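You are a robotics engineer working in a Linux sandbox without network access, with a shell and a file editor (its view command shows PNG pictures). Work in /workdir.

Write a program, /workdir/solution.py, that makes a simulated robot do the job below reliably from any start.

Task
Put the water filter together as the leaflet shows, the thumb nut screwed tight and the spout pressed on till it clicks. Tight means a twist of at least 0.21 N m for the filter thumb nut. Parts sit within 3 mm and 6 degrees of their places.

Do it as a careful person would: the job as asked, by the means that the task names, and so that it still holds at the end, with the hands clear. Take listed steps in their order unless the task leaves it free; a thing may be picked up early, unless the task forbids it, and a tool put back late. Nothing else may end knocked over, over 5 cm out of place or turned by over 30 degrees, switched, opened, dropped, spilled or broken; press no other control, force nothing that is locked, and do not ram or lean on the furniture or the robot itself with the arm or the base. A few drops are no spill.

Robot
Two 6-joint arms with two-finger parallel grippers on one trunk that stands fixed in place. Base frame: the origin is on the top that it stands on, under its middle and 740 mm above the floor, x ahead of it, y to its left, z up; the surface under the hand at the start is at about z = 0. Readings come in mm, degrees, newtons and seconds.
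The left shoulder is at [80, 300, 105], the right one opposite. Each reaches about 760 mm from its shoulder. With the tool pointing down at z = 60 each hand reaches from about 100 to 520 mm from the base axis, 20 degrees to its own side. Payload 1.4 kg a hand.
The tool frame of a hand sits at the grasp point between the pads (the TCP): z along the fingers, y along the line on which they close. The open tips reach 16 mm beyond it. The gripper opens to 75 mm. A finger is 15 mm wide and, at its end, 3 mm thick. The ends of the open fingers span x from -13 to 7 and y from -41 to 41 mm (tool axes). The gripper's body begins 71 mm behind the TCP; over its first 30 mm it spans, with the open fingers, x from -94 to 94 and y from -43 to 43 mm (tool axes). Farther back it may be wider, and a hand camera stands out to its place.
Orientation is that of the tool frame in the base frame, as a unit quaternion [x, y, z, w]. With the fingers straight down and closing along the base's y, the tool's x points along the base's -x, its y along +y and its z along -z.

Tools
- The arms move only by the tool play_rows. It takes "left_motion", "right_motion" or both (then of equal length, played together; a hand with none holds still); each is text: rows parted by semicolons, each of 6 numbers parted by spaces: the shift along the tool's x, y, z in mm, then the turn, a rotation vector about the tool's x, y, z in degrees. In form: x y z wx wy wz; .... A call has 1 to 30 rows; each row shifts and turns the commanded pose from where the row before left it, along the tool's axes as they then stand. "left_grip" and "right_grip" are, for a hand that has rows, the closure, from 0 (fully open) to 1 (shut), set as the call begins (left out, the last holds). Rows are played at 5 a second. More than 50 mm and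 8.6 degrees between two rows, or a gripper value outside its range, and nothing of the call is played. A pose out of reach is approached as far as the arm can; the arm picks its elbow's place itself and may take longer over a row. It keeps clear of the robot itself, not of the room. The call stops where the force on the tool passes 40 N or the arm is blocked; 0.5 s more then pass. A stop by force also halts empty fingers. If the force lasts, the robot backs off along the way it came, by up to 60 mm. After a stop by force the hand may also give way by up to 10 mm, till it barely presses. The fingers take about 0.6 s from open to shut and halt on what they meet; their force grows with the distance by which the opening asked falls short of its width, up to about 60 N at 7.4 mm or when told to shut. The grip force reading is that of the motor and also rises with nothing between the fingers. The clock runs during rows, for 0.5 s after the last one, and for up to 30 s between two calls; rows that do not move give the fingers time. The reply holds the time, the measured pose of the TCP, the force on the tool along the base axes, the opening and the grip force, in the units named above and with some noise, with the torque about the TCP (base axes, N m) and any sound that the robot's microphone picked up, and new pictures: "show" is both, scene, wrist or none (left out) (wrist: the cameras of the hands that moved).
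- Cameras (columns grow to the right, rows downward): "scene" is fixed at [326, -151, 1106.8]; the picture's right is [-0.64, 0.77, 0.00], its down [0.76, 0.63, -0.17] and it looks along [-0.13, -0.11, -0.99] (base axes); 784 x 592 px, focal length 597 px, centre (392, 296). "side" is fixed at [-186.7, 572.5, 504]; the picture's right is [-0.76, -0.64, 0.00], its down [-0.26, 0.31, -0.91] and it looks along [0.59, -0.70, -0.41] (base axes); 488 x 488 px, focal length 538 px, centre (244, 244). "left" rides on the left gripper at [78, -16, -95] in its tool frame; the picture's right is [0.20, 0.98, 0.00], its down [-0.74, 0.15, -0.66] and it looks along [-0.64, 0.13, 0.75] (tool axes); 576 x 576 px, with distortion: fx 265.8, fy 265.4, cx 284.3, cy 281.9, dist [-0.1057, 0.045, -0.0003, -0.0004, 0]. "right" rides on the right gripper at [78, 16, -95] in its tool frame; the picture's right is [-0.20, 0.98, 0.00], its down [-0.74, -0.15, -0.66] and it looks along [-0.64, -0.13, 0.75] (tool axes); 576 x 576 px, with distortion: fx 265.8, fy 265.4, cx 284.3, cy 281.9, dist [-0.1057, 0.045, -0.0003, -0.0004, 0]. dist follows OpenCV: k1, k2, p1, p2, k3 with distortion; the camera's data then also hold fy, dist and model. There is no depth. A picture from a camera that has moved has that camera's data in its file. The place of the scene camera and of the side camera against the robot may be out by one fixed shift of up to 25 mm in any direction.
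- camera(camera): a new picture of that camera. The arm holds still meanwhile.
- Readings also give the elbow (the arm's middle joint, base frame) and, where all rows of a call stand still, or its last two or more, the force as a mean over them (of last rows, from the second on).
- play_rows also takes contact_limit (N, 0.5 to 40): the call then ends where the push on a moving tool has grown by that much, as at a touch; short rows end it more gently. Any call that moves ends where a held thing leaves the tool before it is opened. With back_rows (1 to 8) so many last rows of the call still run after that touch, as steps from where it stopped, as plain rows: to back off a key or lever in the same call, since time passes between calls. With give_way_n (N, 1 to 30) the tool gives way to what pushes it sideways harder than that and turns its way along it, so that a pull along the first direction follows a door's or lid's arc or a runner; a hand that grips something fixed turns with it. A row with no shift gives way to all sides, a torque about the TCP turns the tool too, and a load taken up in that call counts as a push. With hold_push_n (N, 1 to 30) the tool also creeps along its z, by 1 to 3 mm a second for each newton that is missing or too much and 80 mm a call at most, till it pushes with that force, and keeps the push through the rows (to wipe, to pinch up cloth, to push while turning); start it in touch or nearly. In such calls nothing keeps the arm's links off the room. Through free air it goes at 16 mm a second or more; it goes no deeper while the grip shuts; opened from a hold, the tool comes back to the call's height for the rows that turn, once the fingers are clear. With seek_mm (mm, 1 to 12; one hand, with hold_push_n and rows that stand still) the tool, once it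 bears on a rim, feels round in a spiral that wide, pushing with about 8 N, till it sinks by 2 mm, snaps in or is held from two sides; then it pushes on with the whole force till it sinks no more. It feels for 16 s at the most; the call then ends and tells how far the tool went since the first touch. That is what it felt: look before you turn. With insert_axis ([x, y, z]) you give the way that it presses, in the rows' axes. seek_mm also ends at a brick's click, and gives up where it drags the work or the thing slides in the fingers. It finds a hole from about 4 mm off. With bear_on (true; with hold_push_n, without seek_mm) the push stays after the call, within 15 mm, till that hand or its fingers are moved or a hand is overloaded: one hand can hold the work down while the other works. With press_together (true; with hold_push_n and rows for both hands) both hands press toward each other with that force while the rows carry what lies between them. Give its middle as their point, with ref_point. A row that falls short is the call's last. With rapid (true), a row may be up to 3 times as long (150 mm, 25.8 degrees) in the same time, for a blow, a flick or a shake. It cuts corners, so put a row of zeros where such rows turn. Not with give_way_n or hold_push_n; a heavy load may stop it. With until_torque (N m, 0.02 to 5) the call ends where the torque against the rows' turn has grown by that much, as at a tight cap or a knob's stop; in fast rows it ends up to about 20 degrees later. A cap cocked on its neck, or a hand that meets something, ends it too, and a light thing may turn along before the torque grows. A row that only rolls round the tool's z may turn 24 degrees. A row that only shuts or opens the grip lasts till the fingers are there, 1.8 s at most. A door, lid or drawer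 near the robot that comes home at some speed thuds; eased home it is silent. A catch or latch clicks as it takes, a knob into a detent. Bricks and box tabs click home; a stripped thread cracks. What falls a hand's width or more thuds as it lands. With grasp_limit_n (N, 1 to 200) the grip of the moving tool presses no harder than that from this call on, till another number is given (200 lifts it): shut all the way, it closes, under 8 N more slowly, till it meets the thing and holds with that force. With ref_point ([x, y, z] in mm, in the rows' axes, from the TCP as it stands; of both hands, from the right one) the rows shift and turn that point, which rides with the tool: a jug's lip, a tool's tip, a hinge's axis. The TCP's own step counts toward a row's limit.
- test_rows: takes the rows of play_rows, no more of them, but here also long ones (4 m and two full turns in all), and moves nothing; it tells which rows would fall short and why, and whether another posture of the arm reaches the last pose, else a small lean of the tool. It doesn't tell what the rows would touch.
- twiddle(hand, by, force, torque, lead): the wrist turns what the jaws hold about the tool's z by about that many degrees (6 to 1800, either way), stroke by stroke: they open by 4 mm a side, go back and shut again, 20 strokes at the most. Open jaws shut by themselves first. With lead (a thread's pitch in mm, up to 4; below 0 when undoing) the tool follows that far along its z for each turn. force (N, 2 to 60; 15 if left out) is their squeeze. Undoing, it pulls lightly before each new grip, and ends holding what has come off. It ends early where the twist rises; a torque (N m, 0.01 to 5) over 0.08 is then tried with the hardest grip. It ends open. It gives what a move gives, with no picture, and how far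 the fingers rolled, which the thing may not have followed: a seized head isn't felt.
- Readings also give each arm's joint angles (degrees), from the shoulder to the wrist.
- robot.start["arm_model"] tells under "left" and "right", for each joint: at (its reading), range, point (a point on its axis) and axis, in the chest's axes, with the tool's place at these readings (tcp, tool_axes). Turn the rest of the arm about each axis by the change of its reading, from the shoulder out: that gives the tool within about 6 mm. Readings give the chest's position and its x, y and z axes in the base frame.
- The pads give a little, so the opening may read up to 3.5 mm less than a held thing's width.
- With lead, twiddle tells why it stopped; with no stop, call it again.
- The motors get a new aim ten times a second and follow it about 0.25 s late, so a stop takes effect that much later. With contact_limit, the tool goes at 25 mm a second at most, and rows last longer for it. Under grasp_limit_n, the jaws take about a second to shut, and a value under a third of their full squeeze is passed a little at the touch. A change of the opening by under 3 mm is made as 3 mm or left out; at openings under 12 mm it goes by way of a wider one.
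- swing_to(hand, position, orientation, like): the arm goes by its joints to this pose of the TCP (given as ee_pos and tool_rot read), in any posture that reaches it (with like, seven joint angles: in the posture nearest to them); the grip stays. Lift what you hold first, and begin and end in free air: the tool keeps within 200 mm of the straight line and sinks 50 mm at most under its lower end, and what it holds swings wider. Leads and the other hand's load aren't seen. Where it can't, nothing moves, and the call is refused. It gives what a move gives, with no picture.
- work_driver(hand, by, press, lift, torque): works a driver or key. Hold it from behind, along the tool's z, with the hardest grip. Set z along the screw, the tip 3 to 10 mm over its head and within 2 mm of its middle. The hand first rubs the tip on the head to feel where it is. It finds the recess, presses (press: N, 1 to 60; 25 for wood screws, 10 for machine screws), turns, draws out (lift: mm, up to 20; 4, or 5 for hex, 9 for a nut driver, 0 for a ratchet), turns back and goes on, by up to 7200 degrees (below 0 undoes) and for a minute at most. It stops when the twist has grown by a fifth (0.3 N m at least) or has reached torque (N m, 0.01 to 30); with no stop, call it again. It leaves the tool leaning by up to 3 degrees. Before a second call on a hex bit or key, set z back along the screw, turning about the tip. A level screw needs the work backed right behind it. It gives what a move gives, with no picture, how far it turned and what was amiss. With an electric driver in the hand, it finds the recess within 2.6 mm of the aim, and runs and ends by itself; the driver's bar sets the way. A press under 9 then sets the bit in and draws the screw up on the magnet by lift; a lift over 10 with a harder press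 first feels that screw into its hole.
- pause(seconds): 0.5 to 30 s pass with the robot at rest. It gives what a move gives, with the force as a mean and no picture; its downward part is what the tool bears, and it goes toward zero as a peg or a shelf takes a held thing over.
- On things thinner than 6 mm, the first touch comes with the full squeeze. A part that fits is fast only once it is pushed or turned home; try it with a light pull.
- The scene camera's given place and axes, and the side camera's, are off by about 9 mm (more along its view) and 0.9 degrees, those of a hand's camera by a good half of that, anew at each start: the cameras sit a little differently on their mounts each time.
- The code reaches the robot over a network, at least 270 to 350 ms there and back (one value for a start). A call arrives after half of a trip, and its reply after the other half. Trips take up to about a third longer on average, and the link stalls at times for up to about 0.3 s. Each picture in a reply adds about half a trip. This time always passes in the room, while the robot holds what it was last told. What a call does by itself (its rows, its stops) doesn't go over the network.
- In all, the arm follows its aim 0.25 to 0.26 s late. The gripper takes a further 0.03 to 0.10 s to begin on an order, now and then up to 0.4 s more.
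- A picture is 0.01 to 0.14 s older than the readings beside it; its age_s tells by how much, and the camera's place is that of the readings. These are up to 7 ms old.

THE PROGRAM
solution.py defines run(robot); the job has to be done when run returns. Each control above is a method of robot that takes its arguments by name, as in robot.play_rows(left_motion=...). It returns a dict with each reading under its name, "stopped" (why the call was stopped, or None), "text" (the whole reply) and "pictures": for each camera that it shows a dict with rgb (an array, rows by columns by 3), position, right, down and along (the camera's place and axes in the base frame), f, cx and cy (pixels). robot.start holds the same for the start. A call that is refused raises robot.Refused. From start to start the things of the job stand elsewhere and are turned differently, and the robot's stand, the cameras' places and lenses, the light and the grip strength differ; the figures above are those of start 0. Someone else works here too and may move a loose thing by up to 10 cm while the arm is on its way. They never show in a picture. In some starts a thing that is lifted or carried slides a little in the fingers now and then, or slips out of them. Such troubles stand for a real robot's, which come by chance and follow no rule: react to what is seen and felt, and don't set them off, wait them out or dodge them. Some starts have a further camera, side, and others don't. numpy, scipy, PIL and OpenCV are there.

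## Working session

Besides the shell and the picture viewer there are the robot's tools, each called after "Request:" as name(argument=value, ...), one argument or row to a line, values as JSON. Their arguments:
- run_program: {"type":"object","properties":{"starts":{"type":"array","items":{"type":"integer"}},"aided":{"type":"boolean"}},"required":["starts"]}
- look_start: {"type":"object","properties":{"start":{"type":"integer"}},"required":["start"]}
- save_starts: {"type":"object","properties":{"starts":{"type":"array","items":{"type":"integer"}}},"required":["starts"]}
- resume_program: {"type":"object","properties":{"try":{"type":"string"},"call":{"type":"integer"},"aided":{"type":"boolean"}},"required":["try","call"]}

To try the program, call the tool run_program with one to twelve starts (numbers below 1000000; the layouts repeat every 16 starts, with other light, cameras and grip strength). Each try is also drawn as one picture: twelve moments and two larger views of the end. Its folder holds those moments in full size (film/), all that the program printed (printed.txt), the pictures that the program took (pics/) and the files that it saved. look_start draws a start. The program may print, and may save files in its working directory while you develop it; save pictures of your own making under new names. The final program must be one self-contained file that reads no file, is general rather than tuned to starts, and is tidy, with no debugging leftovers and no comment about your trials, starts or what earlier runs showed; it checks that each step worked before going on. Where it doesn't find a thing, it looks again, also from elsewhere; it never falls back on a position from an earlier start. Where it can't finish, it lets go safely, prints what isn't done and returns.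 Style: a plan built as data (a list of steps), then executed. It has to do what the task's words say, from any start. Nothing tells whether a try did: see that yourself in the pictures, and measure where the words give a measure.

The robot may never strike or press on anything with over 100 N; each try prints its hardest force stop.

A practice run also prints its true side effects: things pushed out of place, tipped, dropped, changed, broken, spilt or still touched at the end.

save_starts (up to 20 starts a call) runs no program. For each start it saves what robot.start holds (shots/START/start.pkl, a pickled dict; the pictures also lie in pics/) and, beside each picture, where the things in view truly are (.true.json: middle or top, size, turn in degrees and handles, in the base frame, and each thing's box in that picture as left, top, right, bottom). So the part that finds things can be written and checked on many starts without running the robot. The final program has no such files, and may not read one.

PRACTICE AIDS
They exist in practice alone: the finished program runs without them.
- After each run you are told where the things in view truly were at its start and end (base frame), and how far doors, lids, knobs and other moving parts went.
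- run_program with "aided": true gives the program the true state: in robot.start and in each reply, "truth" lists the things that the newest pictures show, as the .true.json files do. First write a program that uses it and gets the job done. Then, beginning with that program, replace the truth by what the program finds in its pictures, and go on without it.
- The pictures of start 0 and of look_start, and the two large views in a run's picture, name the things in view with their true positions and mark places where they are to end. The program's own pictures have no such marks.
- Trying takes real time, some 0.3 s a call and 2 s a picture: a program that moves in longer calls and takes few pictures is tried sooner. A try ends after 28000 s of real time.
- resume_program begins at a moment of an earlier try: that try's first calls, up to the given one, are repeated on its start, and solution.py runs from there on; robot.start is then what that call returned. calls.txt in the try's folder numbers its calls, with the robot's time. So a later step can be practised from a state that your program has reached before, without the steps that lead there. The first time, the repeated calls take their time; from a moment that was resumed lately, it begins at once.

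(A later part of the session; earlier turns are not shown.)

Request:
run_program(
  starts=[77,84,85,86,87,88,89,90,92,93,94,95],
)

```text
start 77: the program ran to its end; ended at 1045 s after 385 calls; force stops 0; side effects: none; picture: runs/051_start77/film.png
truly, at the start (base frame, mm): filter base middle [321.0, -220.0, 82.0], turned -171.0 degrees; seal ring middle [217.0, 210.0, 15.0], turned -98.0 degrees; strainer disc middle [260.0, -372.0, 17.0], turned -90.0 degrees; carbon cartridge middle [380.0, -440.0, 21.0], turned -90.0 degrees; strainer disc middle [260.0, -440.0, 17.0], turned -90.0 degrees; resin cartridge middle [380.0, -508.0, 21.0], turned -90.0 degrees; strainer disc middle [260.0, -508.0, 17.0], turned -90.0 degrees; mineral cartridge middle [380.0, -372.0, 21.0], turned -90.0 degrees; filter sleeve middle [375.0, 188.0, 64.0], turned -98.0 degrees; filter lid middle [283.0, 145.0, 14.0], turned -98.0 degrees; filter thumb nut middle [201.0, 101.0, 16.0], turned -98.0 degrees; filter spout middle [337.0, 77.0, 66.0], turned 172.0 degrees; cartridge tray middle [330.0, -440.0, 9.0], turned -90.0 degrees; housing tray middle [283.0, 145.0, 10.0], turned -98.0 degrees; filter leaflet middle [588.0, -161.0, 133.0], turned -92.0 degrees; small washing tub middle [315.0, -680.0, 45.0], turned -90.0 degrees
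truly, at the end (base frame, mm): filter base middle [238.0, -179.0, 82.0], turned -169.0 degrees; seal ring middle [258.0, -175.0, 24.0], turned -145.0 degrees; strainer disc middle [257.0, -175.0, 26.0], turned -24.0 degrees; carbon cartridge middle [258.0, -174.0, 44.0], turned -32.0 degrees; strainer disc middle [258.0, -175.0, 62.0], turned -21.0 degrees; resin cartridge middle [258.0, -175.0, 81.0], turned -60.0 degrees; strainer disc middle [258.0, -175.0, 99.0], turned -11.0 degrees; mineral cartridge middle [258.0, -175.0, 118.0], turned -42.0 degrees; filter sleeve middle [259.0, -174.0, 84.0], turned -127.0 degrees; filter lid middle [258.0, -174.0, 144.0], turned -130.0 degrees; filter thumb nut middle [258.0, -175.0, 162.0], turned 152.0 degrees; filter spout middle [170.0, -193.0, 86.0], turned -167.0 degrees; cartridge tray middle [331.0, -439.0, 9.0], turned -90.0 degrees; small washing tub middle [315.0, -680.0, 45.0], turned -90.0 degrees; housing tray middle [283.0, 146.0, 10.0], turned -98.0 degrees; small yellow t-shirt middle [326.0, -688.0, 36.0], its own corners (two of the hem, then the upper outer ends) [[301.0, -736.0, 5.0], [309.0, -668.0, 5.0], [294.0, -604.0, 5.0], [367.0, -733.0, 5.0]], the middle of its top edge [344.0, -628.0, 40.0], 19% lying open
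The thumb nut is tight: 0.34 N m.
DONE t 1045

start 84: the program ran to its end; ended at 1048 s after 407 calls; force stops 0; side effects: none; picture: runs/051_start84/film.png
truly, at the start (base frame, mm): filter base middle [285.0, -258.0, 82.0], turned -4.0 degrees; seal ring middle [138.0, 109.0, 15.0], turned -73.0 degrees; strainer disc middle [210.0, -472.0, 17.0], turned -90.0 degrees; carbon cartridge middle [330.0, -540.0, 21.0], turned -90.0 degrees; strainer disc middle [210.0, -540.0, 17.0], turned -90.0 degrees; resin cartridge middle [330.0, -608.0, 21.0], turned -90.0 degrees; strainer disc middle [210.0, -608.0, 17.0], turned -90.0 degrees; mineral cartridge middle [330.0, -472.0, 21.0], turned -90.0 degrees; filter sleeve middle [291.0, 156.0, 64.0], turned -73.0 degrees; filter lid middle [225.0, 79.0, 14.0], turned -73.0 degrees; filter thumb nut middle [170.0, 4.0, 16.0], turned -73.0 degrees; filter spout middle [303.0, 40.0, 66.0], turned -163.0 degrees; filter leaflet middle [535.0, -339.0, 133.0], turned -88.0 degrees; housing tray middle [225.0, 79.0, 10.0], turned -73.0 degrees; cartridge tray middle [280.0, -540.0, 9.0], turned -90.0 degrees
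truly, at the end (base frame, mm): filter base middle [284.0, -257.0, 82.0], turned -4.0 degrees; seal ring middle [265.0, -256.0, 24.0], turned -142.0 degrees; strainer disc middle [264.0, -256.0, 26.0], turned -30.0 degrees; carbon cartridge middle [264.0, -256.0, 44.0], turned -33.0 degrees; strainer disc middle [265.0, -256.0, 62.0], turned -20.0 degrees; resin cartridge middle [264.0, -255.0, 81.0], turned -20.0 degrees; strainer disc middle [265.0, -256.0, 99.0], turned -12.0 degrees; mineral cartridge middle [264.0, -256.0, 118.0], turned -49.0 degrees; filter sleeve middle [265.0, -256.0, 84.0], turned -128.0 degrees; filter lid middle [265.0, -255.0, 144.0], turned -134.0 degrees; filter thumb nut middle [264.0, -256.0, 162.0], turned 169.0 degrees; filter spout middle [354.0, -263.0, 86.0], turned -5.0 degrees; cartridge tray middle [280.0, -540.0, 9.0], turned -90.0 degrees; orange flannel middle [-20.0, 652.0, 234.0], its own corners [[-24.0, 789.0, 144.0], [-30.0, 525.0, 144.0], [-19.0, 525.0, 149.0], [-11.0, 782.0, 149.0]], 8% lying open; housing tray middle [225.0, 79.0, 10.0], turned -73.0 degrees; small washing tub middle [265.0, -780.0, 45.0], turned -90.0 degrees
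The thumb nut is tight: 0.32 N m.
DONE t 1048

start 85: the program ran to its end; ended at 1011 s after 386 calls; force stops 0; side effects: none; picture: runs/051_start85/film.png
truly, at the start (base frame, mm): filter base middle [300.0, -262.0, 82.0], turned -20.0 degrees; seal ring middle [192.0, 183.0, 15.0], turned -82.0 degrees; strainer disc middle [210.0, -422.0, 17.0], turned -90.0 degrees; carbon cartridge middle [330.0, -490.0, 21.0], turned -90.0 degrees; strainer disc middle [210.0, -490.0, 17.0], turned -90.0 degrees; resin cartridge middle [330.0, -558.0, 21.0], turned -90.0 degrees; strainer disc middle [210.0, -558.0, 17.0], turned -90.0 degrees; mineral cartridge middle [330.0, -422.0, 21.0], turned -90.0 degrees; filter sleeve middle [351.0, 204.0, 64.0], turned -82.0 degrees; filter lid middle [274.0, 139.0, 14.0], turned -82.0 degrees; filter thumb nut middle [207.0, 74.0, 16.0], turned -82.0 degrees; filter spout middle [344.0, 88.0, 66.0], turned -172.0 degrees; small washing tub middle [265.0, -730.0, 45.0], turned -90.0 degrees; small yellow t-shirt middle [276.0, -738.0, 36.0], its own corners (two of the hem, then the upper outer ends) [[251.0, -786.0, 5.0], [259.0, -718.0, 5.0], [244.0, -654.0, 5.0], [317.0, -783.0, 5.0]], the middle of its top edge [294.0, -678.0, 40.0], 19% lying open; cartridge tray middle [280.0, -490.0, 9.0], turned -90.0 degrees; housing tray middle [274.0, 139.0, 10.0], turned -82.0 degrees
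truly, at the end (base frame, mm): filter base middle [300.0, -262.0, 82.0], turned -20.0 degrees; strainer disc middle [281.0, -255.0, 26.0], turned -15.0 degrees; carbon cartridge middle [280.0, -256.0, 44.0], turned -42.0 degrees; strainer disc middle [280.0, -255.0, 62.0], turned -25.0 degrees; resin cartridge middle [281.0, -256.0, 81.0], turned -33.0 degrees; strainer disc middle [281.0, -255.0, 99.0], turned -16.0 degrees; mineral cartridge middle [280.0, -256.0, 118.0], turned -52.0 degrees; filter sleeve middle [282.0, -255.0, 84.0], turned -139.0 degrees; filter lid middle [281.0, -255.0, 144.0], turned -128.0 degrees; filter thumb nut middle [281.0, -255.0, 162.0], turned 156.0 degrees; filter spout middle [365.0, -286.0, 86.0], turned -19.0 degrees; cartridge tray middle [280.0, -490.0, 9.0], turned -90.0 degrees; housing tray middle [274.0, 138.0, 10.0], turned -83.0 degrees; small washing tub middle [265.0, -730.0, 45.0], turned -90.0 degrees; small yellow t-shirt middle [276.0, -738.0, 36.0], its own corners (two of the hem, then the upper outer ends) [[251.0, -786.0, 5.0], [259.0, -718.0, 5.0], [244.0, -654.0, 5.0], [317.0, -783.0, 5.0]], the middle of its top edge [294.0, -678.0, 40.0], 19% lying open
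The thumb nut is tight: 0.33 N m.
DONE t 1011

start 86: the program ran to its end; ended at 1031 s after 389 calls; force stops 0; side effects: none; picture: runs/051_start86/film.png
truly, at the start (base frame, mm): filter base middle [347.0, -240.0, 82.0], turned -119.0 degrees; seal ring middle [197.0, 116.0, 15.0], turned -74.0 degrees; strainer disc middle [260.0, -472.0, 17.0], turned -90.0 degrees; carbon cartridge middle [380.0, -540.0, 21.0], turned -90.0 degrees; strainer disc middle [260.0, -540.0, 17.0], turned -90.0 degrees; resin cartridge middle [380.0, -608.0, 21.0], turned -90.0 degrees; strainer disc middle [260.0, -608.0, 17.0], turned -90.0 degrees; mineral cartridge middle [380.0, -472.0, 21.0], turned -90.0 degrees; filter sleeve middle [351.0, 161.0, 64.0], turned -74.0 degrees; filter lid middle [285.0, 84.0, 14.0], turned -74.0 degrees; filter thumb nut middle [228.0, 10.0, 16.0], turned -74.0 degrees; filter spout middle [362.0, 44.0, 66.0], turned -164.0 degrees; cartridge tray middle [330.0, -540.0, 9.0], turned -90.0 degrees; housing tray middle [285.0, 84.0, 10.0], turned -74.0 degrees; small washing tub middle [315.0, -780.0, 45.0], turned -90.0 degrees; small yellow t-shirt middle [326.0, -788.0, 36.0], its own corners (two of the hem, then the upper outer ends) [[301.0, -836.0, 5.0], [309.0, -768.0, 5.0], [294.0, -704.0, 5.0], [367.0, -833.0, 5.0]], the middle of its top edge [344.0, -728.0, 40.0], 19% lying open
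truly, at the end (base frame, mm): filter base middle [347.0, -240.0, 82.0], turned -119.0 degrees; seal ring middle [357.0, -222.0, 24.0], turned -121.0 degrees; strainer disc middle [357.0, -222.0, 26.0], turned -28.0 degrees; carbon cartridge middle [357.0, -223.0, 44.0], turned -34.0 degrees; strainer disc middle [357.0, -222.0, 62.0], turned -21.0 degrees; resin cartridge middle [357.0, -222.0, 81.0], turned -34.0 degrees; strainer disc middle [356.0, -222.0, 99.0], turned -20.0 degrees; mineral cartridge middle [356.0, -222.0, 118.0], turned -47.0 degrees; filter sleeve middle [358.0, -222.0, 84.0], turned -122.0 degrees; filter lid middle [357.0, -222.0, 144.0], turned -121.0 degrees; filter thumb nut middle [357.0, -222.0, 162.0], turned 179.0 degrees; filter spout middle [313.0, -301.0, 86.0], turned -119.0 degrees; cartridge tray middle [332.0, -538.0, 9.0], turned -90.0 degrees; housing tray middle [285.0, 84.0, 10.0], turned -74.0 degrees; small washing tub middle [315.0, -780.0, 45.0], turned -90.0 degrees; small yellow t-shirt middle [326.0, -788.0, 36.0], its own corners (two of the hem, then the upper outer ends) [[301.0, -836.0, 5.0], [309.0, -768.0, 5.0], [294.0, -704.0, 5.0], [367.0, -833.0, 5.0]], the middle of its top edge [344.0, -728.0, 40.0], 19% lying open
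The thumb nut is tight: 0.35 N m.
DONE t 1031

start 87: the program ran to its end; ended at 1059 s after 395 calls; force stops 0; side effects: none; picture: runs/051_start87/film.png
truly, at the start (base frame, mm): filter base middle [266.0, 103.0, 82.0], turned 78.0 degrees; seal ring middle [243.0, 445.0, 15.0], turned -96.0 degrees; strainer disc middle [260.0, -172.0, 17.0], turned -90.0 degrees; carbon cartridge middle [380.0, -240.0, 21.0], turned -90.0 degrees; strainer disc middle [260.0, -240.0, 17.0], turned -90.0 degrees; resin cartridge middle [380.0, -308.0, 21.0], turned -90.0 degrees; strainer disc middle [260.0, -308.0, 17.0], turned -90.0 degrees; mineral cartridge middle [380.0, -172.0, 21.0], turned -90.0 degrees; filter sleeve middle [402.0, 427.0, 64.0], turned -96.0 degrees; filter lid middle [311.0, 382.0, 14.0], turned -96.0 degrees; filter thumb nut middle [230.0, 335.0, 16.0], turned -96.0 degrees; filter spout middle [366.0, 315.0, 66.0], turned 174.0 degrees; cartridge tray middle [330.0, -240.0, 9.0], turned -90.0 degrees; housing tray middle [311.0, 382.0, 10.0], turned -96.0 degrees; small yellow t-shirt middle [326.0, -488.0, 36.0], its own corners (two of the hem, then the upper outer ends) [[301.0, -536.0, 5.0], [309.0, -468.0, 5.0], [294.0, -404.0, 5.0], [367.0, -533.0, 5.0]], the middle of its top edge [344.0, -428.0, 40.0], 19% lying open; small washing tub middle [315.0, -480.0, 45.0], turned -90.0 degrees
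truly, at the end (base frame, mm): filter base middle [266.0, 103.0, 82.0], turned 78.0 degrees; seal ring middle [261.0, 82.0, 24.0], turned -148.0 degrees; strainer disc middle [261.0, 83.0, 26.0], turned -70.0 degrees; carbon cartridge middle [262.0, 83.0, 44.0], turned -34.0 degrees; strainer disc middle [262.0, 83.0, 62.0], turned -61.0 degrees; resin cartridge middle [261.0, 83.0, 81.0], turned -22.0 degrees; strainer disc middle [261.0, 83.0, 99.0], turned 19.0 degrees; mineral cartridge middle [262.0, 83.0, 118.0], turned -48.0 degrees; filter sleeve middle [261.0, 83.0, 84.0], turned -168.0 degrees; filter lid middle [262.0, 83.0, 144.0], turned -161.0 degrees; filter thumb nut middle [262.0, 84.0, 162.0], turned 126.0 degrees; filter spout middle [281.0, 171.0, 86.0], turned 78.0 degrees; housing tray middle [312.0, 381.0, 10.0], turned -97.0 degrees; small yellow t-shirt middle [326.0, -488.0, 36.0], its own corners (two of the hem, then the upper outer ends) [[301.0, -536.0, 5.0], [309.0, -468.0, 5.0], [294.0, -404.0, 5.0], [367.0, -533.0, 5.0]], the middle of its top edge [344.0, -428.0, 40.0], 19% lying open; small washing tub middle [315.0, -480.0, 45.0], turned -90.0 degrees; cartridge tray middle [330.0, -240.0, 9.0], turned -90.0 degrees
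The thumb nut is tight: 0.30 N m.
DONE t 1059

start 88: the program ran to its end; ended at 982 s after 377 calls; force stops 0; side effects: none; picture: runs/051_start88/film.png
truly, at the start (base frame, mm): filter base middle [356.0, -237.0, 82.0], turned -90.0 degrees; seal ring middle [247.0, 138.0, 15.0], turned -95.0 degrees; strainer disc middle [260.0, -472.0, 17.0], turned -90.0 degrees; carbon cartridge middle [380.0, -540.0, 21.0], turned -90.0 degrees; strainer disc middle [260.0, -540.0, 17.0], turned -90.0 degrees; resin cartridge middle [380.0, -608.0, 21.0], turned -90.0 degrees; strainer disc middle [260.0, -608.0, 17.0], turned -90.0 degrees; mineral cartridge middle [380.0, -472.0, 21.0], turned -90.0 degrees; filter sleeve middle [406.0, 125.0, 64.0], turned -95.0 degrees; filter lid middle [317.0, 77.0, 14.0], turned -95.0 degrees; filter thumb nut middle [238.0, 28.0, 16.0], turned -95.0 degrees; filter spout middle [374.0, 12.0, 66.0], turned 175.0 degrees; cartridge tray middle [330.0, -540.0, 9.0], turned -90.0 degrees; small washing tub middle [315.0, -780.0, 45.0], turned -90.0 degrees; small yellow t-shirt middle [326.0, -788.0, 36.0], its own corners (two of the hem, then the upper outer ends) [[301.0, -836.0, 5.0], [309.0, -768.0, 5.0], [294.0, -704.0, 5.0], [367.0, -833.0, 5.0]], the middle of its top edge [344.0, -728.0, 40.0], 19% lying open; housing tray middle [317.0, 77.0, 10.0], turned -95.0 degrees
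truly, at the end (base frame, mm): filter base middle [356.0, -237.0, 82.0], turned -90.0 degrees; seal ring middle [355.0, -216.0, 24.0], turned -148.0 degrees; strainer disc middle [355.0, -217.0, 26.0], turned -28.0 degrees; carbon cartridge middle [356.0, -217.0, 44.0], turned -31.0 degrees; strainer disc middle [355.0, -217.0, 62.0], turned -22.0 degrees; resin cartridge middle [356.0, -217.0, 81.0], turned -28.0 degrees; strainer disc middle [356.0, -217.0, 99.0], turned -15.0 degrees; mineral cartridge middle [356.0, -217.0, 118.0], turned -54.0 degrees; filter sleeve middle [357.0, -217.0, 84.0], turned -132.0 degrees; filter lid middle [356.0, -217.0, 144.0], turned -134.0 degrees; filter thumb nut middle [356.0, -217.0, 162.0], turned 145.0 degrees; filter spout middle [355.0, -306.0, 86.0], turned -91.0 degrees; cartridge tray middle [330.0, -539.0, 9.0], turned -90.0 degrees; housing tray middle [317.0, 77.0, 10.0], turned -95.0 degrees; small washing tub middle [315.0, -780.0, 45.0], turned -90.0 degrees; small yellow t-shirt middle [326.0, -788.0, 36.0], its own corners (two of the hem, then the upper outer ends) [[301.0, -836.0, 5.0], [309.0, -768.0, 5.0], [294.0, -704.0, 5.0], [367.0, -833.0, 5.0]], the middle of its top edge [344.0, -728.0, 40.0], 19% lying open
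The thumb nut is tight: 0.31 N m.
DONE t 982

start 89: the program ran to its end; ended at 982 s after 380 calls; force stops 0; side effects: none; picture: runs/051_start89/film.png
truly, at the start (base frame, mm): filter base middle [305.0, -233.0, 82.0], turned 83.0 degrees; seal ring middle [158.0, 142.0, 15.0], turned -82.0 degrees; strainer disc middle [210.0, -422.0, 17.0], turned -90.0 degrees; carbon cartridge middle [330.0, -490.0, 21.0], turned -90.0 degrees; strainer disc middle [210.0, -490.0, 17.0], turned -90.0 degrees; resin cartridge middle [330.0, -558.0, 21.0], turned -90.0 degrees; strainer disc middle [210.0, -558.0, 17.0], turned -90.0 degrees; mineral cartridge middle [330.0, -422.0, 21.0], turned -90.0 degrees; filter sleeve middle [316.0, 166.0, 64.0], turned -82.0 degrees; filter lid middle [240.0, 99.0, 14.0], turned -82.0 degrees; filter thumb nut middle [174.0, 34.0, 16.0], turned -82.0 degrees; filter spout middle [311.0, 49.0, 66.0], turned -172.0 degrees; small washing tub middle [265.0, -730.0, 45.0], turned -90.0 degrees; small yellow t-shirt middle [276.0, -738.0, 36.0], its own corners (two of the hem, then the upper outer ends) [[251.0, -786.0, 5.0], [259.0, -718.0, 5.0], [244.0, -654.0, 5.0], [317.0, -783.0, 5.0]], the middle of its top edge [294.0, -678.0, 40.0], 19% lying open; cartridge tray middle [280.0, -490.0, 9.0], turned -90.0 degrees; housing tray middle [240.0, 99.0, 10.0], turned -82.0 degrees
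truly, at the end (base frame, mm): filter base middle [305.0, -233.0, 82.0], turned 83.0 degrees; seal ring middle [303.0, -253.0, 24.0], turned -157.0 degrees; strainer disc middle [302.0, -253.0, 26.0], turned -10.0 degrees; carbon cartridge middle [302.0, -254.0, 44.0], turned -38.0 degrees; strainer disc middle [302.0, -253.0, 62.0], turned -26.0 degrees; resin cartridge middle [302.0, -253.0, 81.0], turned -36.0 degrees; strainer disc middle [302.0, -253.0, 99.0], turned -18.0 degrees; mineral cartridge middle [302.0, -253.0, 118.0], turned -54.0 degrees; filter sleeve middle [303.0, -253.0, 84.0], turned -135.0 degrees; filter lid middle [303.0, -253.0, 144.0], turned -139.0 degrees; filter thumb nut middle [302.0, -253.0, 162.0], turned 155.0 degrees; filter spout middle [314.0, -164.0, 86.0], turned 82.0 degrees; cartridge tray middle [281.0, -489.0, 9.0], turned -90.0 degrees; small washing tub middle [265.0, -730.0, 45.0], turned -90.0 degrees; small yellow t-shirt middle [276.0, -738.0, 36.0], its own corners (two of the hem, then the upper outer ends) [[251.0, -786.0, 5.0], [259.0, -718.0, 5.0], [244.0, -654.0, 5.0], [317.0, -783.0, 5.0]], the middle of its top edge [294.0, -678.0, 40.0], 19% lying open; housing tray middle [240.0, 99.0, 10.0], turned -82.0 degrees
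The thumb nut is tight: 0.35 N m.
DONE t 982

start 90: the program ran to its end; ended at 1011 s after 388 calls; force stops 0; side effects: none; picture: runs/051_start90/film.png
truly, at the start (base frame, mm): filter base middle [277.0, -211.0, 82.0], turned -43.0 degrees; seal ring middle [195.0, 160.0, 15.0], turned -93.0 degrees; strainer disc middle [210.0, -422.0, 17.0], turned -90.0 degrees; carbon cartridge middle [330.0, -490.0, 21.0], turned -90.0 degrees; strainer disc middle [210.0, -490.0, 17.0], turned -90.0 degrees; resin cartridge middle [330.0, -558.0, 21.0], turned -90.0 degrees; strainer disc middle [210.0, -558.0, 17.0], turned -90.0 degrees; mineral cartridge middle [330.0, -422.0, 21.0], turned -90.0 degrees; filter sleeve middle [355.0, 152.0, 64.0], turned -93.0 degrees; filter lid middle [267.0, 101.0, 14.0], turned -93.0 degrees; filter thumb nut middle [190.0, 50.0, 16.0], turned -93.0 degrees; filter spout middle [327.0, 38.0, 66.0], turned 177.0 degrees; cartridge tray middle [280.0, -490.0, 9.0], turned -90.0 degrees; housing tray middle [267.0, 101.0, 10.0], turned -93.0 degrees; small washing tub middle [265.0, -730.0, 45.0], turned -90.0 degrees; small yellow t-shirt middle [276.0, -738.0, 36.0], its own corners (two of the hem, then the upper outer ends) [[251.0, -786.0, 5.0], [259.0, -718.0, 5.0], [244.0, -654.0, 5.0], [317.0, -783.0, 5.0]], the middle of its top edge [294.0, -678.0, 40.0], 19% lying open
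truly, at the end (base frame, mm): filter base middle [277.0, -211.0, 82.0], turned -43.0 degrees; seal ring middle [263.0, -197.0, 24.0], turned -142.0 degrees; strainer disc middle [262.0, -197.0, 26.0], turned 1.0 degrees; carbon cartridge middle [262.0, -197.0, 44.0], turned -24.0 degrees; strainer disc middle [261.0, -197.0, 62.0], turned -15.0 degrees; resin cartridge middle [262.0, -197.0, 81.0], turned -18.0 degrees; strainer disc middle [262.0, -197.0, 99.0], turned 0.0 degrees; mineral cartridge middle [261.0, -197.0, 118.0], turned -44.0 degrees; filter sleeve middle [262.0, -196.0, 84.0], turned -124.0 degrees; filter lid middle [262.0, -197.0, 144.0], turned -141.0 degrees; filter thumb nut middle [262.0, -197.0, 162.0], turned 167.0 degrees; filter spout middle [327.0, -258.0, 86.0], turned -43.0 degrees; cartridge tray middle [281.0, -489.0, 9.0], turned -90.0 degrees; small washing tub middle [265.0, -730.0, 45.0], turned -90.0 degrees; small yellow t-shirt middle [276.0, -738.0, 36.0], its own corners (two of the hem, then the upper outer ends) [[251.0, -786.0, 5.0], [259.0, -718.0, 5.0], [244.0, -654.0, 5.0], [317.0, -783.0, 5.0]], the middle of its top edge [294.0, -678.0, 40.0], 19% lying open; housing tray middle [267.0, 101.0, 10.0], turned -93.0 degrees
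The thumb nut is tight: 0.33 N m.
DONE t 1011

start 92: the program ran to its end; ended at 947 s after 373 calls; force stops 0; side effects: none; picture: runs/051_start92/film.png
truly, at the start (base frame, mm): filter base middle [321.0, -191.0, 82.0], turned 136.0 degrees; seal ring middle [191.0, 172.0, 15.0], turned -103.0 degrees; strainer disc middle [210.0, -422.0, 17.0], turned -90.0 degrees; carbon cartridge middle [330.0, -490.0, 21.0], turned -90.0 degrees; strainer disc middle [210.0, -490.0, 17.0], turned -90.0 degrees; resin cartridge middle [330.0, -558.0, 21.0], turned -90.0 degrees; strainer disc middle [210.0, -558.0, 17.0], turned -90.0 degrees; mineral cartridge middle [330.0, -422.0, 21.0], turned -90.0 degrees; filter sleeve middle [347.0, 135.0, 64.0], turned -103.0 degrees; filter lid middle [251.0, 101.0, 14.0], turned -103.0 degrees; filter thumb nut middle [166.0, 65.0, 16.0], turned -103.0 degrees; filter spout middle [298.0, 28.0, 66.0], turned 167.0 degrees; small washing tub middle [259.0, -734.0, 45.0], turned -89.0 degrees; small yellow t-shirt middle [271.0, -741.0, 35.0], its own corners (two of the hem, then the upper outer ends) [[246.0, -790.0, 5.0], [253.0, -721.0, 5.0], [238.0, -655.0, 5.0], [312.0, -786.0, 5.0]], the middle of its top edge [289.0, -680.0, 37.0], 20% lying open; cartridge tray middle [280.0, -490.0, 9.0], turned -90.0 degrees; housing tray middle [251.0, 101.0, 10.0], turned -103.0 degrees
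truly, at the end (base frame, mm): filter base middle [320.0, -191.0, 82.0], turned 135.0 degrees; seal ring middle [334.0, -205.0, 24.0], turned -152.0 degrees; strainer disc middle [334.0, -205.0, 26.0], turned -7.0 degrees; carbon cartridge middle [335.0, -205.0, 44.0], turned -32.0 degrees; strainer disc middle [334.0, -205.0, 62.0], turned -19.0 degrees; resin cartridge middle [335.0, -205.0, 81.0], turned -28.0 degrees; strainer disc middle [335.0, -205.0, 99.0], turned -9.0 degrees; mineral cartridge middle [334.0, -204.0, 118.0], turned -46.0 degrees; filter sleeve middle [335.0, -205.0, 84.0], turned -148.0 degrees; filter lid middle [335.0, -205.0, 144.0], turned -153.0 degrees; filter thumb nut middle [334.0, -205.0, 162.0], turned 143.0 degrees; filter spout middle [272.0, -141.0, 86.0], turned 134.0 degrees; cartridge tray middle [280.0, -490.0, 9.0], turned -90.0 degrees; small washing tub middle [259.0, -734.0, 45.0], turned -89.0 degrees; small yellow t-shirt middle [271.0, -741.0, 35.0], its own corners (two of the hem, then the upper outer ends) [[246.0, -790.0, 5.0], [253.0, -721.0, 5.0], [238.0, -655.0, 5.0], [312.0, -786.0, 5.0]], the middle of its top edge [289.0, -680.0, 37.0], 20% lying open; housing tray middle [251.0, 101.0, 10.0], turned -103.0 degrees
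The thumb nut is tight: 0.32 N m.
DONE t 947

start 93: the program ran to its end; ended at 959 s after 369 calls; force stops 0; side effects: none; picture: runs/051_start93/film.png
truly, at the start (base frame, mm): filter base middle [321.0, -220.0, 82.0], turned -171.0 degrees; seal ring middle [217.0, 210.0, 15.0], turned -98.0 degrees; strainer disc middle [260.0, -372.0, 17.0], turned -90.0 degrees; carbon cartridge middle [380.0, -440.0, 21.0], turned -90.0 degrees; strainer disc middle [260.0, -440.0, 17.0], turned -90.0 degrees; resin cartridge middle [380.0, -508.0, 21.0], turned -90.0 degrees; strainer disc middle [260.0, -508.0, 17.0], turned -90.0 degrees; mineral cartridge middle [380.0, -372.0, 21.0], turned -90.0 degrees; filter sleeve middle [375.0, 188.0, 64.0], turned -98.0 degrees; filter lid middle [283.0, 145.0, 14.0], turned -98.0 degrees; filter thumb nut middle [201.0, 101.0, 16.0], turned -98.0 degrees; filter spout middle [337.0, 77.0, 66.0], turned 172.0 degrees; cartridge tray middle [330.0, -440.0, 9.0], turned -90.0 degrees; housing tray middle [283.0, 145.0, 10.0], turned -98.0 degrees; filter leaflet middle [588.0, -161.0, 133.0], turned -92.0 degrees; small washing tub middle [315.0, -680.0, 45.0], turned -90.0 degrees
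truly, at the end (base frame, mm): filter base middle [321.0, -219.0, 82.0], turned -171.0 degrees; seal ring middle [340.0, -215.0, 24.0], turned -167.0 degrees; strainer disc middle [341.0, -216.0, 26.0], turned -43.0 degrees; carbon cartridge middle [340.0, -216.0, 44.0], turned -50.0 degrees; strainer disc middle [341.0, -216.0, 62.0], turned -38.0 degrees; resin cartridge middle [340.0, -216.0, 81.0], turned -41.0 degrees; strainer disc middle [340.0, -216.0, 99.0], turned -2.0 degrees; mineral cartridge middle [340.0, -216.0, 118.0], turned -59.0 degrees; filter sleeve middle [340.0, -215.0, 84.0], turned -144.0 degrees; filter lid middle [340.0, -215.0, 144.0], turned -151.0 degrees; filter thumb nut middle [341.0, -216.0, 162.0], turned 148.0 degrees; filter spout middle [252.0, -229.0, 86.0], turned -171.0 degrees; cartridge tray middle [330.0, -440.0, 9.0], turned -90.0 degrees; small washing tub middle [315.0, -680.0, 45.0], turned -90.0 degrees; housing tray middle [283.0, 145.0, 10.0], turned -98.0 degrees; small yellow t-shirt middle [326.0, -688.0, 36.0], its own corners (two of the hem, then the upper outer ends) [[301.0, -736.0, 5.0], [309.0, -668.0, 5.0], [294.0, -604.0, 5.0], [367.0, -733.0, 5.0]], the middle of its top edge [344.0, -628.0, 40.0], 19% lying open
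The thumb nut is tight: 0.32 N m.
DONE t 959

start 94: the program ran to its end; ended at 1026 s after 380 calls; force stops 0; side effects: none; picture: runs/051_start94/film.png
truly, at the start (base frame, mm): filter base middle [286.0, -193.0, 82.0], turned -2.0 degrees; seal ring middle [154.0, 161.0, 15.0], turned -95.0 degrees; strainer disc middle [210.0, -422.0, 17.0], turned -90.0 degrees; carbon cartridge middle [330.0, -490.0, 21.0], turned -90.0 degrees; strainer disc middle [210.0, -490.0, 17.0], turned -90.0 degrees; resin cartridge middle [330.0, -558.0, 21.0], turned -90.0 degrees; strainer disc middle [210.0, -558.0, 17.0], turned -90.0 degrees; mineral cartridge middle [330.0, -422.0, 21.0], turned -90.0 degrees; filter sleeve middle [313.0, 148.0, 64.0], turned -95.0 degrees; filter lid middle [224.0, 100.0, 14.0], turned -95.0 degrees; filter thumb nut middle [144.0, 52.0, 16.0], turned -95.0 degrees; filter spout middle [281.0, 35.0, 66.0], turned 175.0 degrees; cartridge tray middle [280.0, -490.0, 9.0], turned -90.0 degrees; small washing tub middle [265.0, -730.0, 45.0], turned -90.0 degrees; small yellow t-shirt middle [276.0, -738.0, 36.0], its own corners (two of the hem, then the upper outer ends) [[251.0, -786.0, 5.0], [259.0, -718.0, 5.0], [244.0, -654.0, 5.0], [317.0, -783.0, 5.0]], the middle of its top edge [294.0, -678.0, 40.0], 19% lying open; housing tray middle [224.0, 100.0, 10.0], turned -95.0 degrees
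truly, at the end (base frame, mm): filter base middle [285.0, -194.0, 82.0], turned -2.0 degrees; seal ring middle [265.0, -193.0, 24.0], turned -156.0 degrees; strainer disc middle [265.0, -193.0, 26.0], turned -3.0 degrees; carbon cartridge middle [266.0, -193.0, 44.0], turned -29.0 degrees; strainer disc middle [265.0, -193.0, 62.0], turned -10.0 degrees; resin cartridge middle [265.0, -193.0, 81.0], turned -17.0 degrees; strainer disc middle [265.0, -193.0, 99.0], turned -9.0 degrees; mineral cartridge middle [265.0, -193.0, 118.0], turned -39.0 degrees; filter sleeve middle [265.0, -192.0, 84.0], turned -121.0 degrees; filter lid middle [265.0, -192.0, 144.0], turned -141.0 degrees; filter thumb nut middle [265.0, -193.0, 162.0], turned 153.0 degrees; filter spout middle [355.0, -196.0, 86.0], turned -2.0 degrees; cartridge tray middle [281.0, -490.0, 9.0], turned -90.0 degrees; small washing tub middle [265.0, -730.0, 45.0], turned -90.0 degrees; small yellow t-shirt middle [276.0, -738.0, 36.0], its own corners (two of the hem, then the upper outer ends) [[251.0, -786.0, 5.0], [259.0, -718.0, 5.0], [244.0, -654.0, 5.0], [317.0, -783.0, 5.0]], the middle of its top edge [294.0, -678.0, 40.0], 19% lying open; housing tray middle [224.0, 100.0, 10.0], turned -95.0 degrees
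The thumb nut is tight: 0.35 N m.
DONE t 1026

start 95: the program ran to its end; ended at 1213 s after 452 calls; force stops 0; side effects: none; picture: runs/051_start95/film.png
truly, at the start (base frame, mm): filter base middle [356.0, 71.0, 82.0], turned 15.0 degrees; seal ring middle [191.0, 411.0, 15.0], turned -90.0 degrees; strainer disc middle [260.0, -172.0, 17.0], turned -90.0 degrees; carbon cartridge middle [380.0, -240.0, 21.0], turned -90.0 degrees; strainer disc middle [260.0, -240.0, 17.0], turned -90.0 degrees; resin cartridge middle [380.0, -308.0, 21.0], turned -90.0 degrees; strainer disc middle [260.0, -308.0, 17.0], turned -90.0 degrees; mineral cartridge middle [380.0, -172.0, 21.0], turned -90.0 degrees; filter sleeve middle [351.0, 411.0, 64.0], turned -90.0 degrees; filter lid middle [267.0, 356.0, 14.0], turned -90.0 degrees; filter thumb nut middle [192.0, 301.0, 16.0], turned -90.0 degrees; filter spout middle [329.0, 296.0, 66.0], turned -180.0 degrees; cartridge tray middle [330.0, -240.0, 9.0], turned -90.0 degrees; housing tray middle [267.0, 356.0, 10.0], turned -90.0 degrees; small yellow t-shirt middle [326.0, -488.0, 36.0], its own corners (two of the hem, then the upper outer ends) [[301.0, -536.0, 5.0], [309.0, -468.0, 5.0], [294.0, -404.0, 5.0], [367.0, -533.0, 5.0]], the middle of its top edge [344.0, -428.0, 40.0], 19% lying open; small washing tub middle [315.0, -480.0, 45.0], turned -90.0 degrees
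truly, at the end (base frame, mm): filter base middle [356.0, 71.0, 82.0], turned 15.0 degrees; seal ring middle [337.0, 65.0, 24.0], turned -129.0 degrees; strainer disc middle [337.0, 66.0, 26.0], turned -62.0 degrees; carbon cartridge middle [337.0, 66.0, 44.0], turned -48.0 degrees; strainer disc middle [336.0, 66.0, 62.0], turned -60.0 degrees; resin cartridge middle [337.0, 66.0, 81.0], turned -34.0 degrees; strainer disc middle [336.0, 66.0, 99.0], turned 5.0 degrees; mineral cartridge middle [336.0, 66.0, 118.0], turned 113.0 degrees; filter sleeve middle [337.0, 65.0, 84.0], turned -152.0 degrees; filter lid middle [338.0, 66.0, 144.0], turned 170.0 degrees; filter thumb nut middle [337.0, 66.0, 162.0], turned 133.0 degrees; filter spout middle [423.0, 89.0, 86.0], turned 15.0 degrees; housing tray middle [267.0, 356.0, 10.0], turned -90.0 degrees; small yellow t-shirt middle [326.0, -488.0, 36.0], its own corners (two of the hem, then the upper outer ends) [[301.0, -536.0, 5.0], [309.0, -468.0, 5.0], [294.0, -404.0, 5.0], [367.0, -533.0, 5.0]], the middle of its top edge [344.0, -428.0, 40.0], 19% lying open; small washing tub middle [315.0, -480.0, 45.0], turned -90.0 degrees; cartridge tray middle [330.0, -240.0, 9.0], turned -90.0 degrees
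  ! 170 play_rows ['stopped in row 7 (left hand): the held thing left the tool; the commanded pose is now the measured one']
fit the mineral cartridge: the left arm was stopped (stopped in row 7 (left hand): the held thing left the tool; the commanded pose is now the measured one)
  ! 365 play_rows ["row 1 (row 1: the arm can't take that pose from this posture; short by 0.0 mm and 4.0 degrees)"]
The thumb nut is tight: 0.34 N m.
DONE t 1213
```

```bash
cd /workdir; sed -n '/== step 1 /,/== step 2/p' runs/051_start85/log.txt | cut -c1-150 | tail -5; for r in runs/051_start*; do echo "$r gauge $(grep -c 'to 54.0' $r/log.txt) scans $(grep -c ' scan ' $r/log.txt) veil $(grep veil $r/log.txt | awk '{print $2}' | tr '\n' ' ') seat $(grep ' seat ' $r/log.txt | awk '{print $3}' | tr '\n' ' ') maxglare $(grep -o ' g0\.[0-9]*' $r/log.txt | sort | tail -1) press $(grep 'snap$' $r/log.txt | tail -1| awk '{print $2}') lowers $(grep -c '^   to ' $r/log.txt)"; done
```

```text
   to 75.5 c40 [-0.  -0.  75.5] sd [0.8 0.5 0.9] tilt [ 0.4 -0.1] F [2.1 0.6 1.9]
   look 13 c43 r g0.01 jump [-0.  -0.2  0.  -0.1  0.  -0. ] ba7 ri7
   seat True 0.72 [ 0.1 -0.2 21.7]
saved p1 at call 43
== step 2 fit the first strainer disc call 43 t 141 cpu 17
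runs/051_start77 gauge 0 scans 0 veil 0.72  seat 0.97 0.94 0.90 0.93 0.78 0.77 0.59 0.74 0.79 0.90 0.79 0.66  maxglare  g0.61 press 23.0 lowers 43
runs/051_start84 gauge 0 scans 0 veil 1.11  seat 0.92 0.97 0.74 0.84 0.77 0.81 0.89 0.47 0.89 0.81 0.72 0.60 0.64  maxglare  g0.00 press 28.0 lowers 44
runs/051_start85 gauge 0 scans 0 veil 0.82  seat 0.72 0.97 0.67 0.95 0.78 1.00 0.85 0.63 0.78 0.71 0.68 0.58 0.60  maxglare  g0.08 press 28.0 lowers 46
runs/051_start86 gauge 0 scans 0 veil 0.77  seat 0.93 0.95 0.90 0.92 0.88 0.84 0.88 0.71 0.91 0.81 0.77 0.90  maxglare  g0.03 press 28.0 lowers 51
runs/051_start87 gauge 0 scans 0 veil 0.82  seat 0.79 0.94 0.74 0.92 0.92 0.97 0.71 0.65 0.95 0.86 0.79 0.77  maxglare  g0.05 press 23.0 lowers 47
runs/051_start88 gauge 0 scans 0 veil 0.74  seat 0.78 0.89 0.88 0.92 0.87 1.00 0.89 0.65 0.97 0.81 0.72 0.75 0.77  maxglare  g0.02 press 28.0 lowers 46
runs/051_start89 gauge 0 scans 0 veil 0.79  seat 0.83 0.99 0.85 0.95 0.86 0.92 0.91 0.69 0.88 0.77 0.80 0.85 0.80  maxglare  g0.00 press 28.0 lowers 44
runs/051_start90 gauge 0 scans 0 veil 0.88  seat 0.88 0.97 0.90 0.92 0.89 0.82 0.73 0.72 0.97 0.84 0.75 0.85 0.82  maxglare  g0.20 press 18.0 lowers 45
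runs/051_start92 gauge 0 scans 0 veil 0.78  seat 0.93 0.89 0.88 0.97 0.94 0.97 0.86 0.73 0.95 0.81 0.88 0.92  maxglare  g0.00 press 28.0 lowers 48
runs/051_start93 gauge 0 scans 0 veil 0.82  seat 0.93 0.72 0.75 0.86 0.83 0.97 0.82 0.56 0.93 0.74 0.78 0.74  maxglare  g0.02 press 23.0 lowers 54
runs/051_start94 gauge 0 scans 0 veil 0.88  seat 0.92 0.94 0.85 0.95 0.96 0.97 0.90 0.60 0.97 0.84 0.81 0.59 0.70  maxglare  g0.07 press 23.0 lowers 49
runs/051_start95 gauge 0 scans 0 veil 0.83  seat 0.88 0.95 0.84 0.95 0.85 0.95 0.75 0.77 0.87 0.87 0.83 0.79 0.62 0.79  maxglare  g0.03 press 23.0 lowers 45
```

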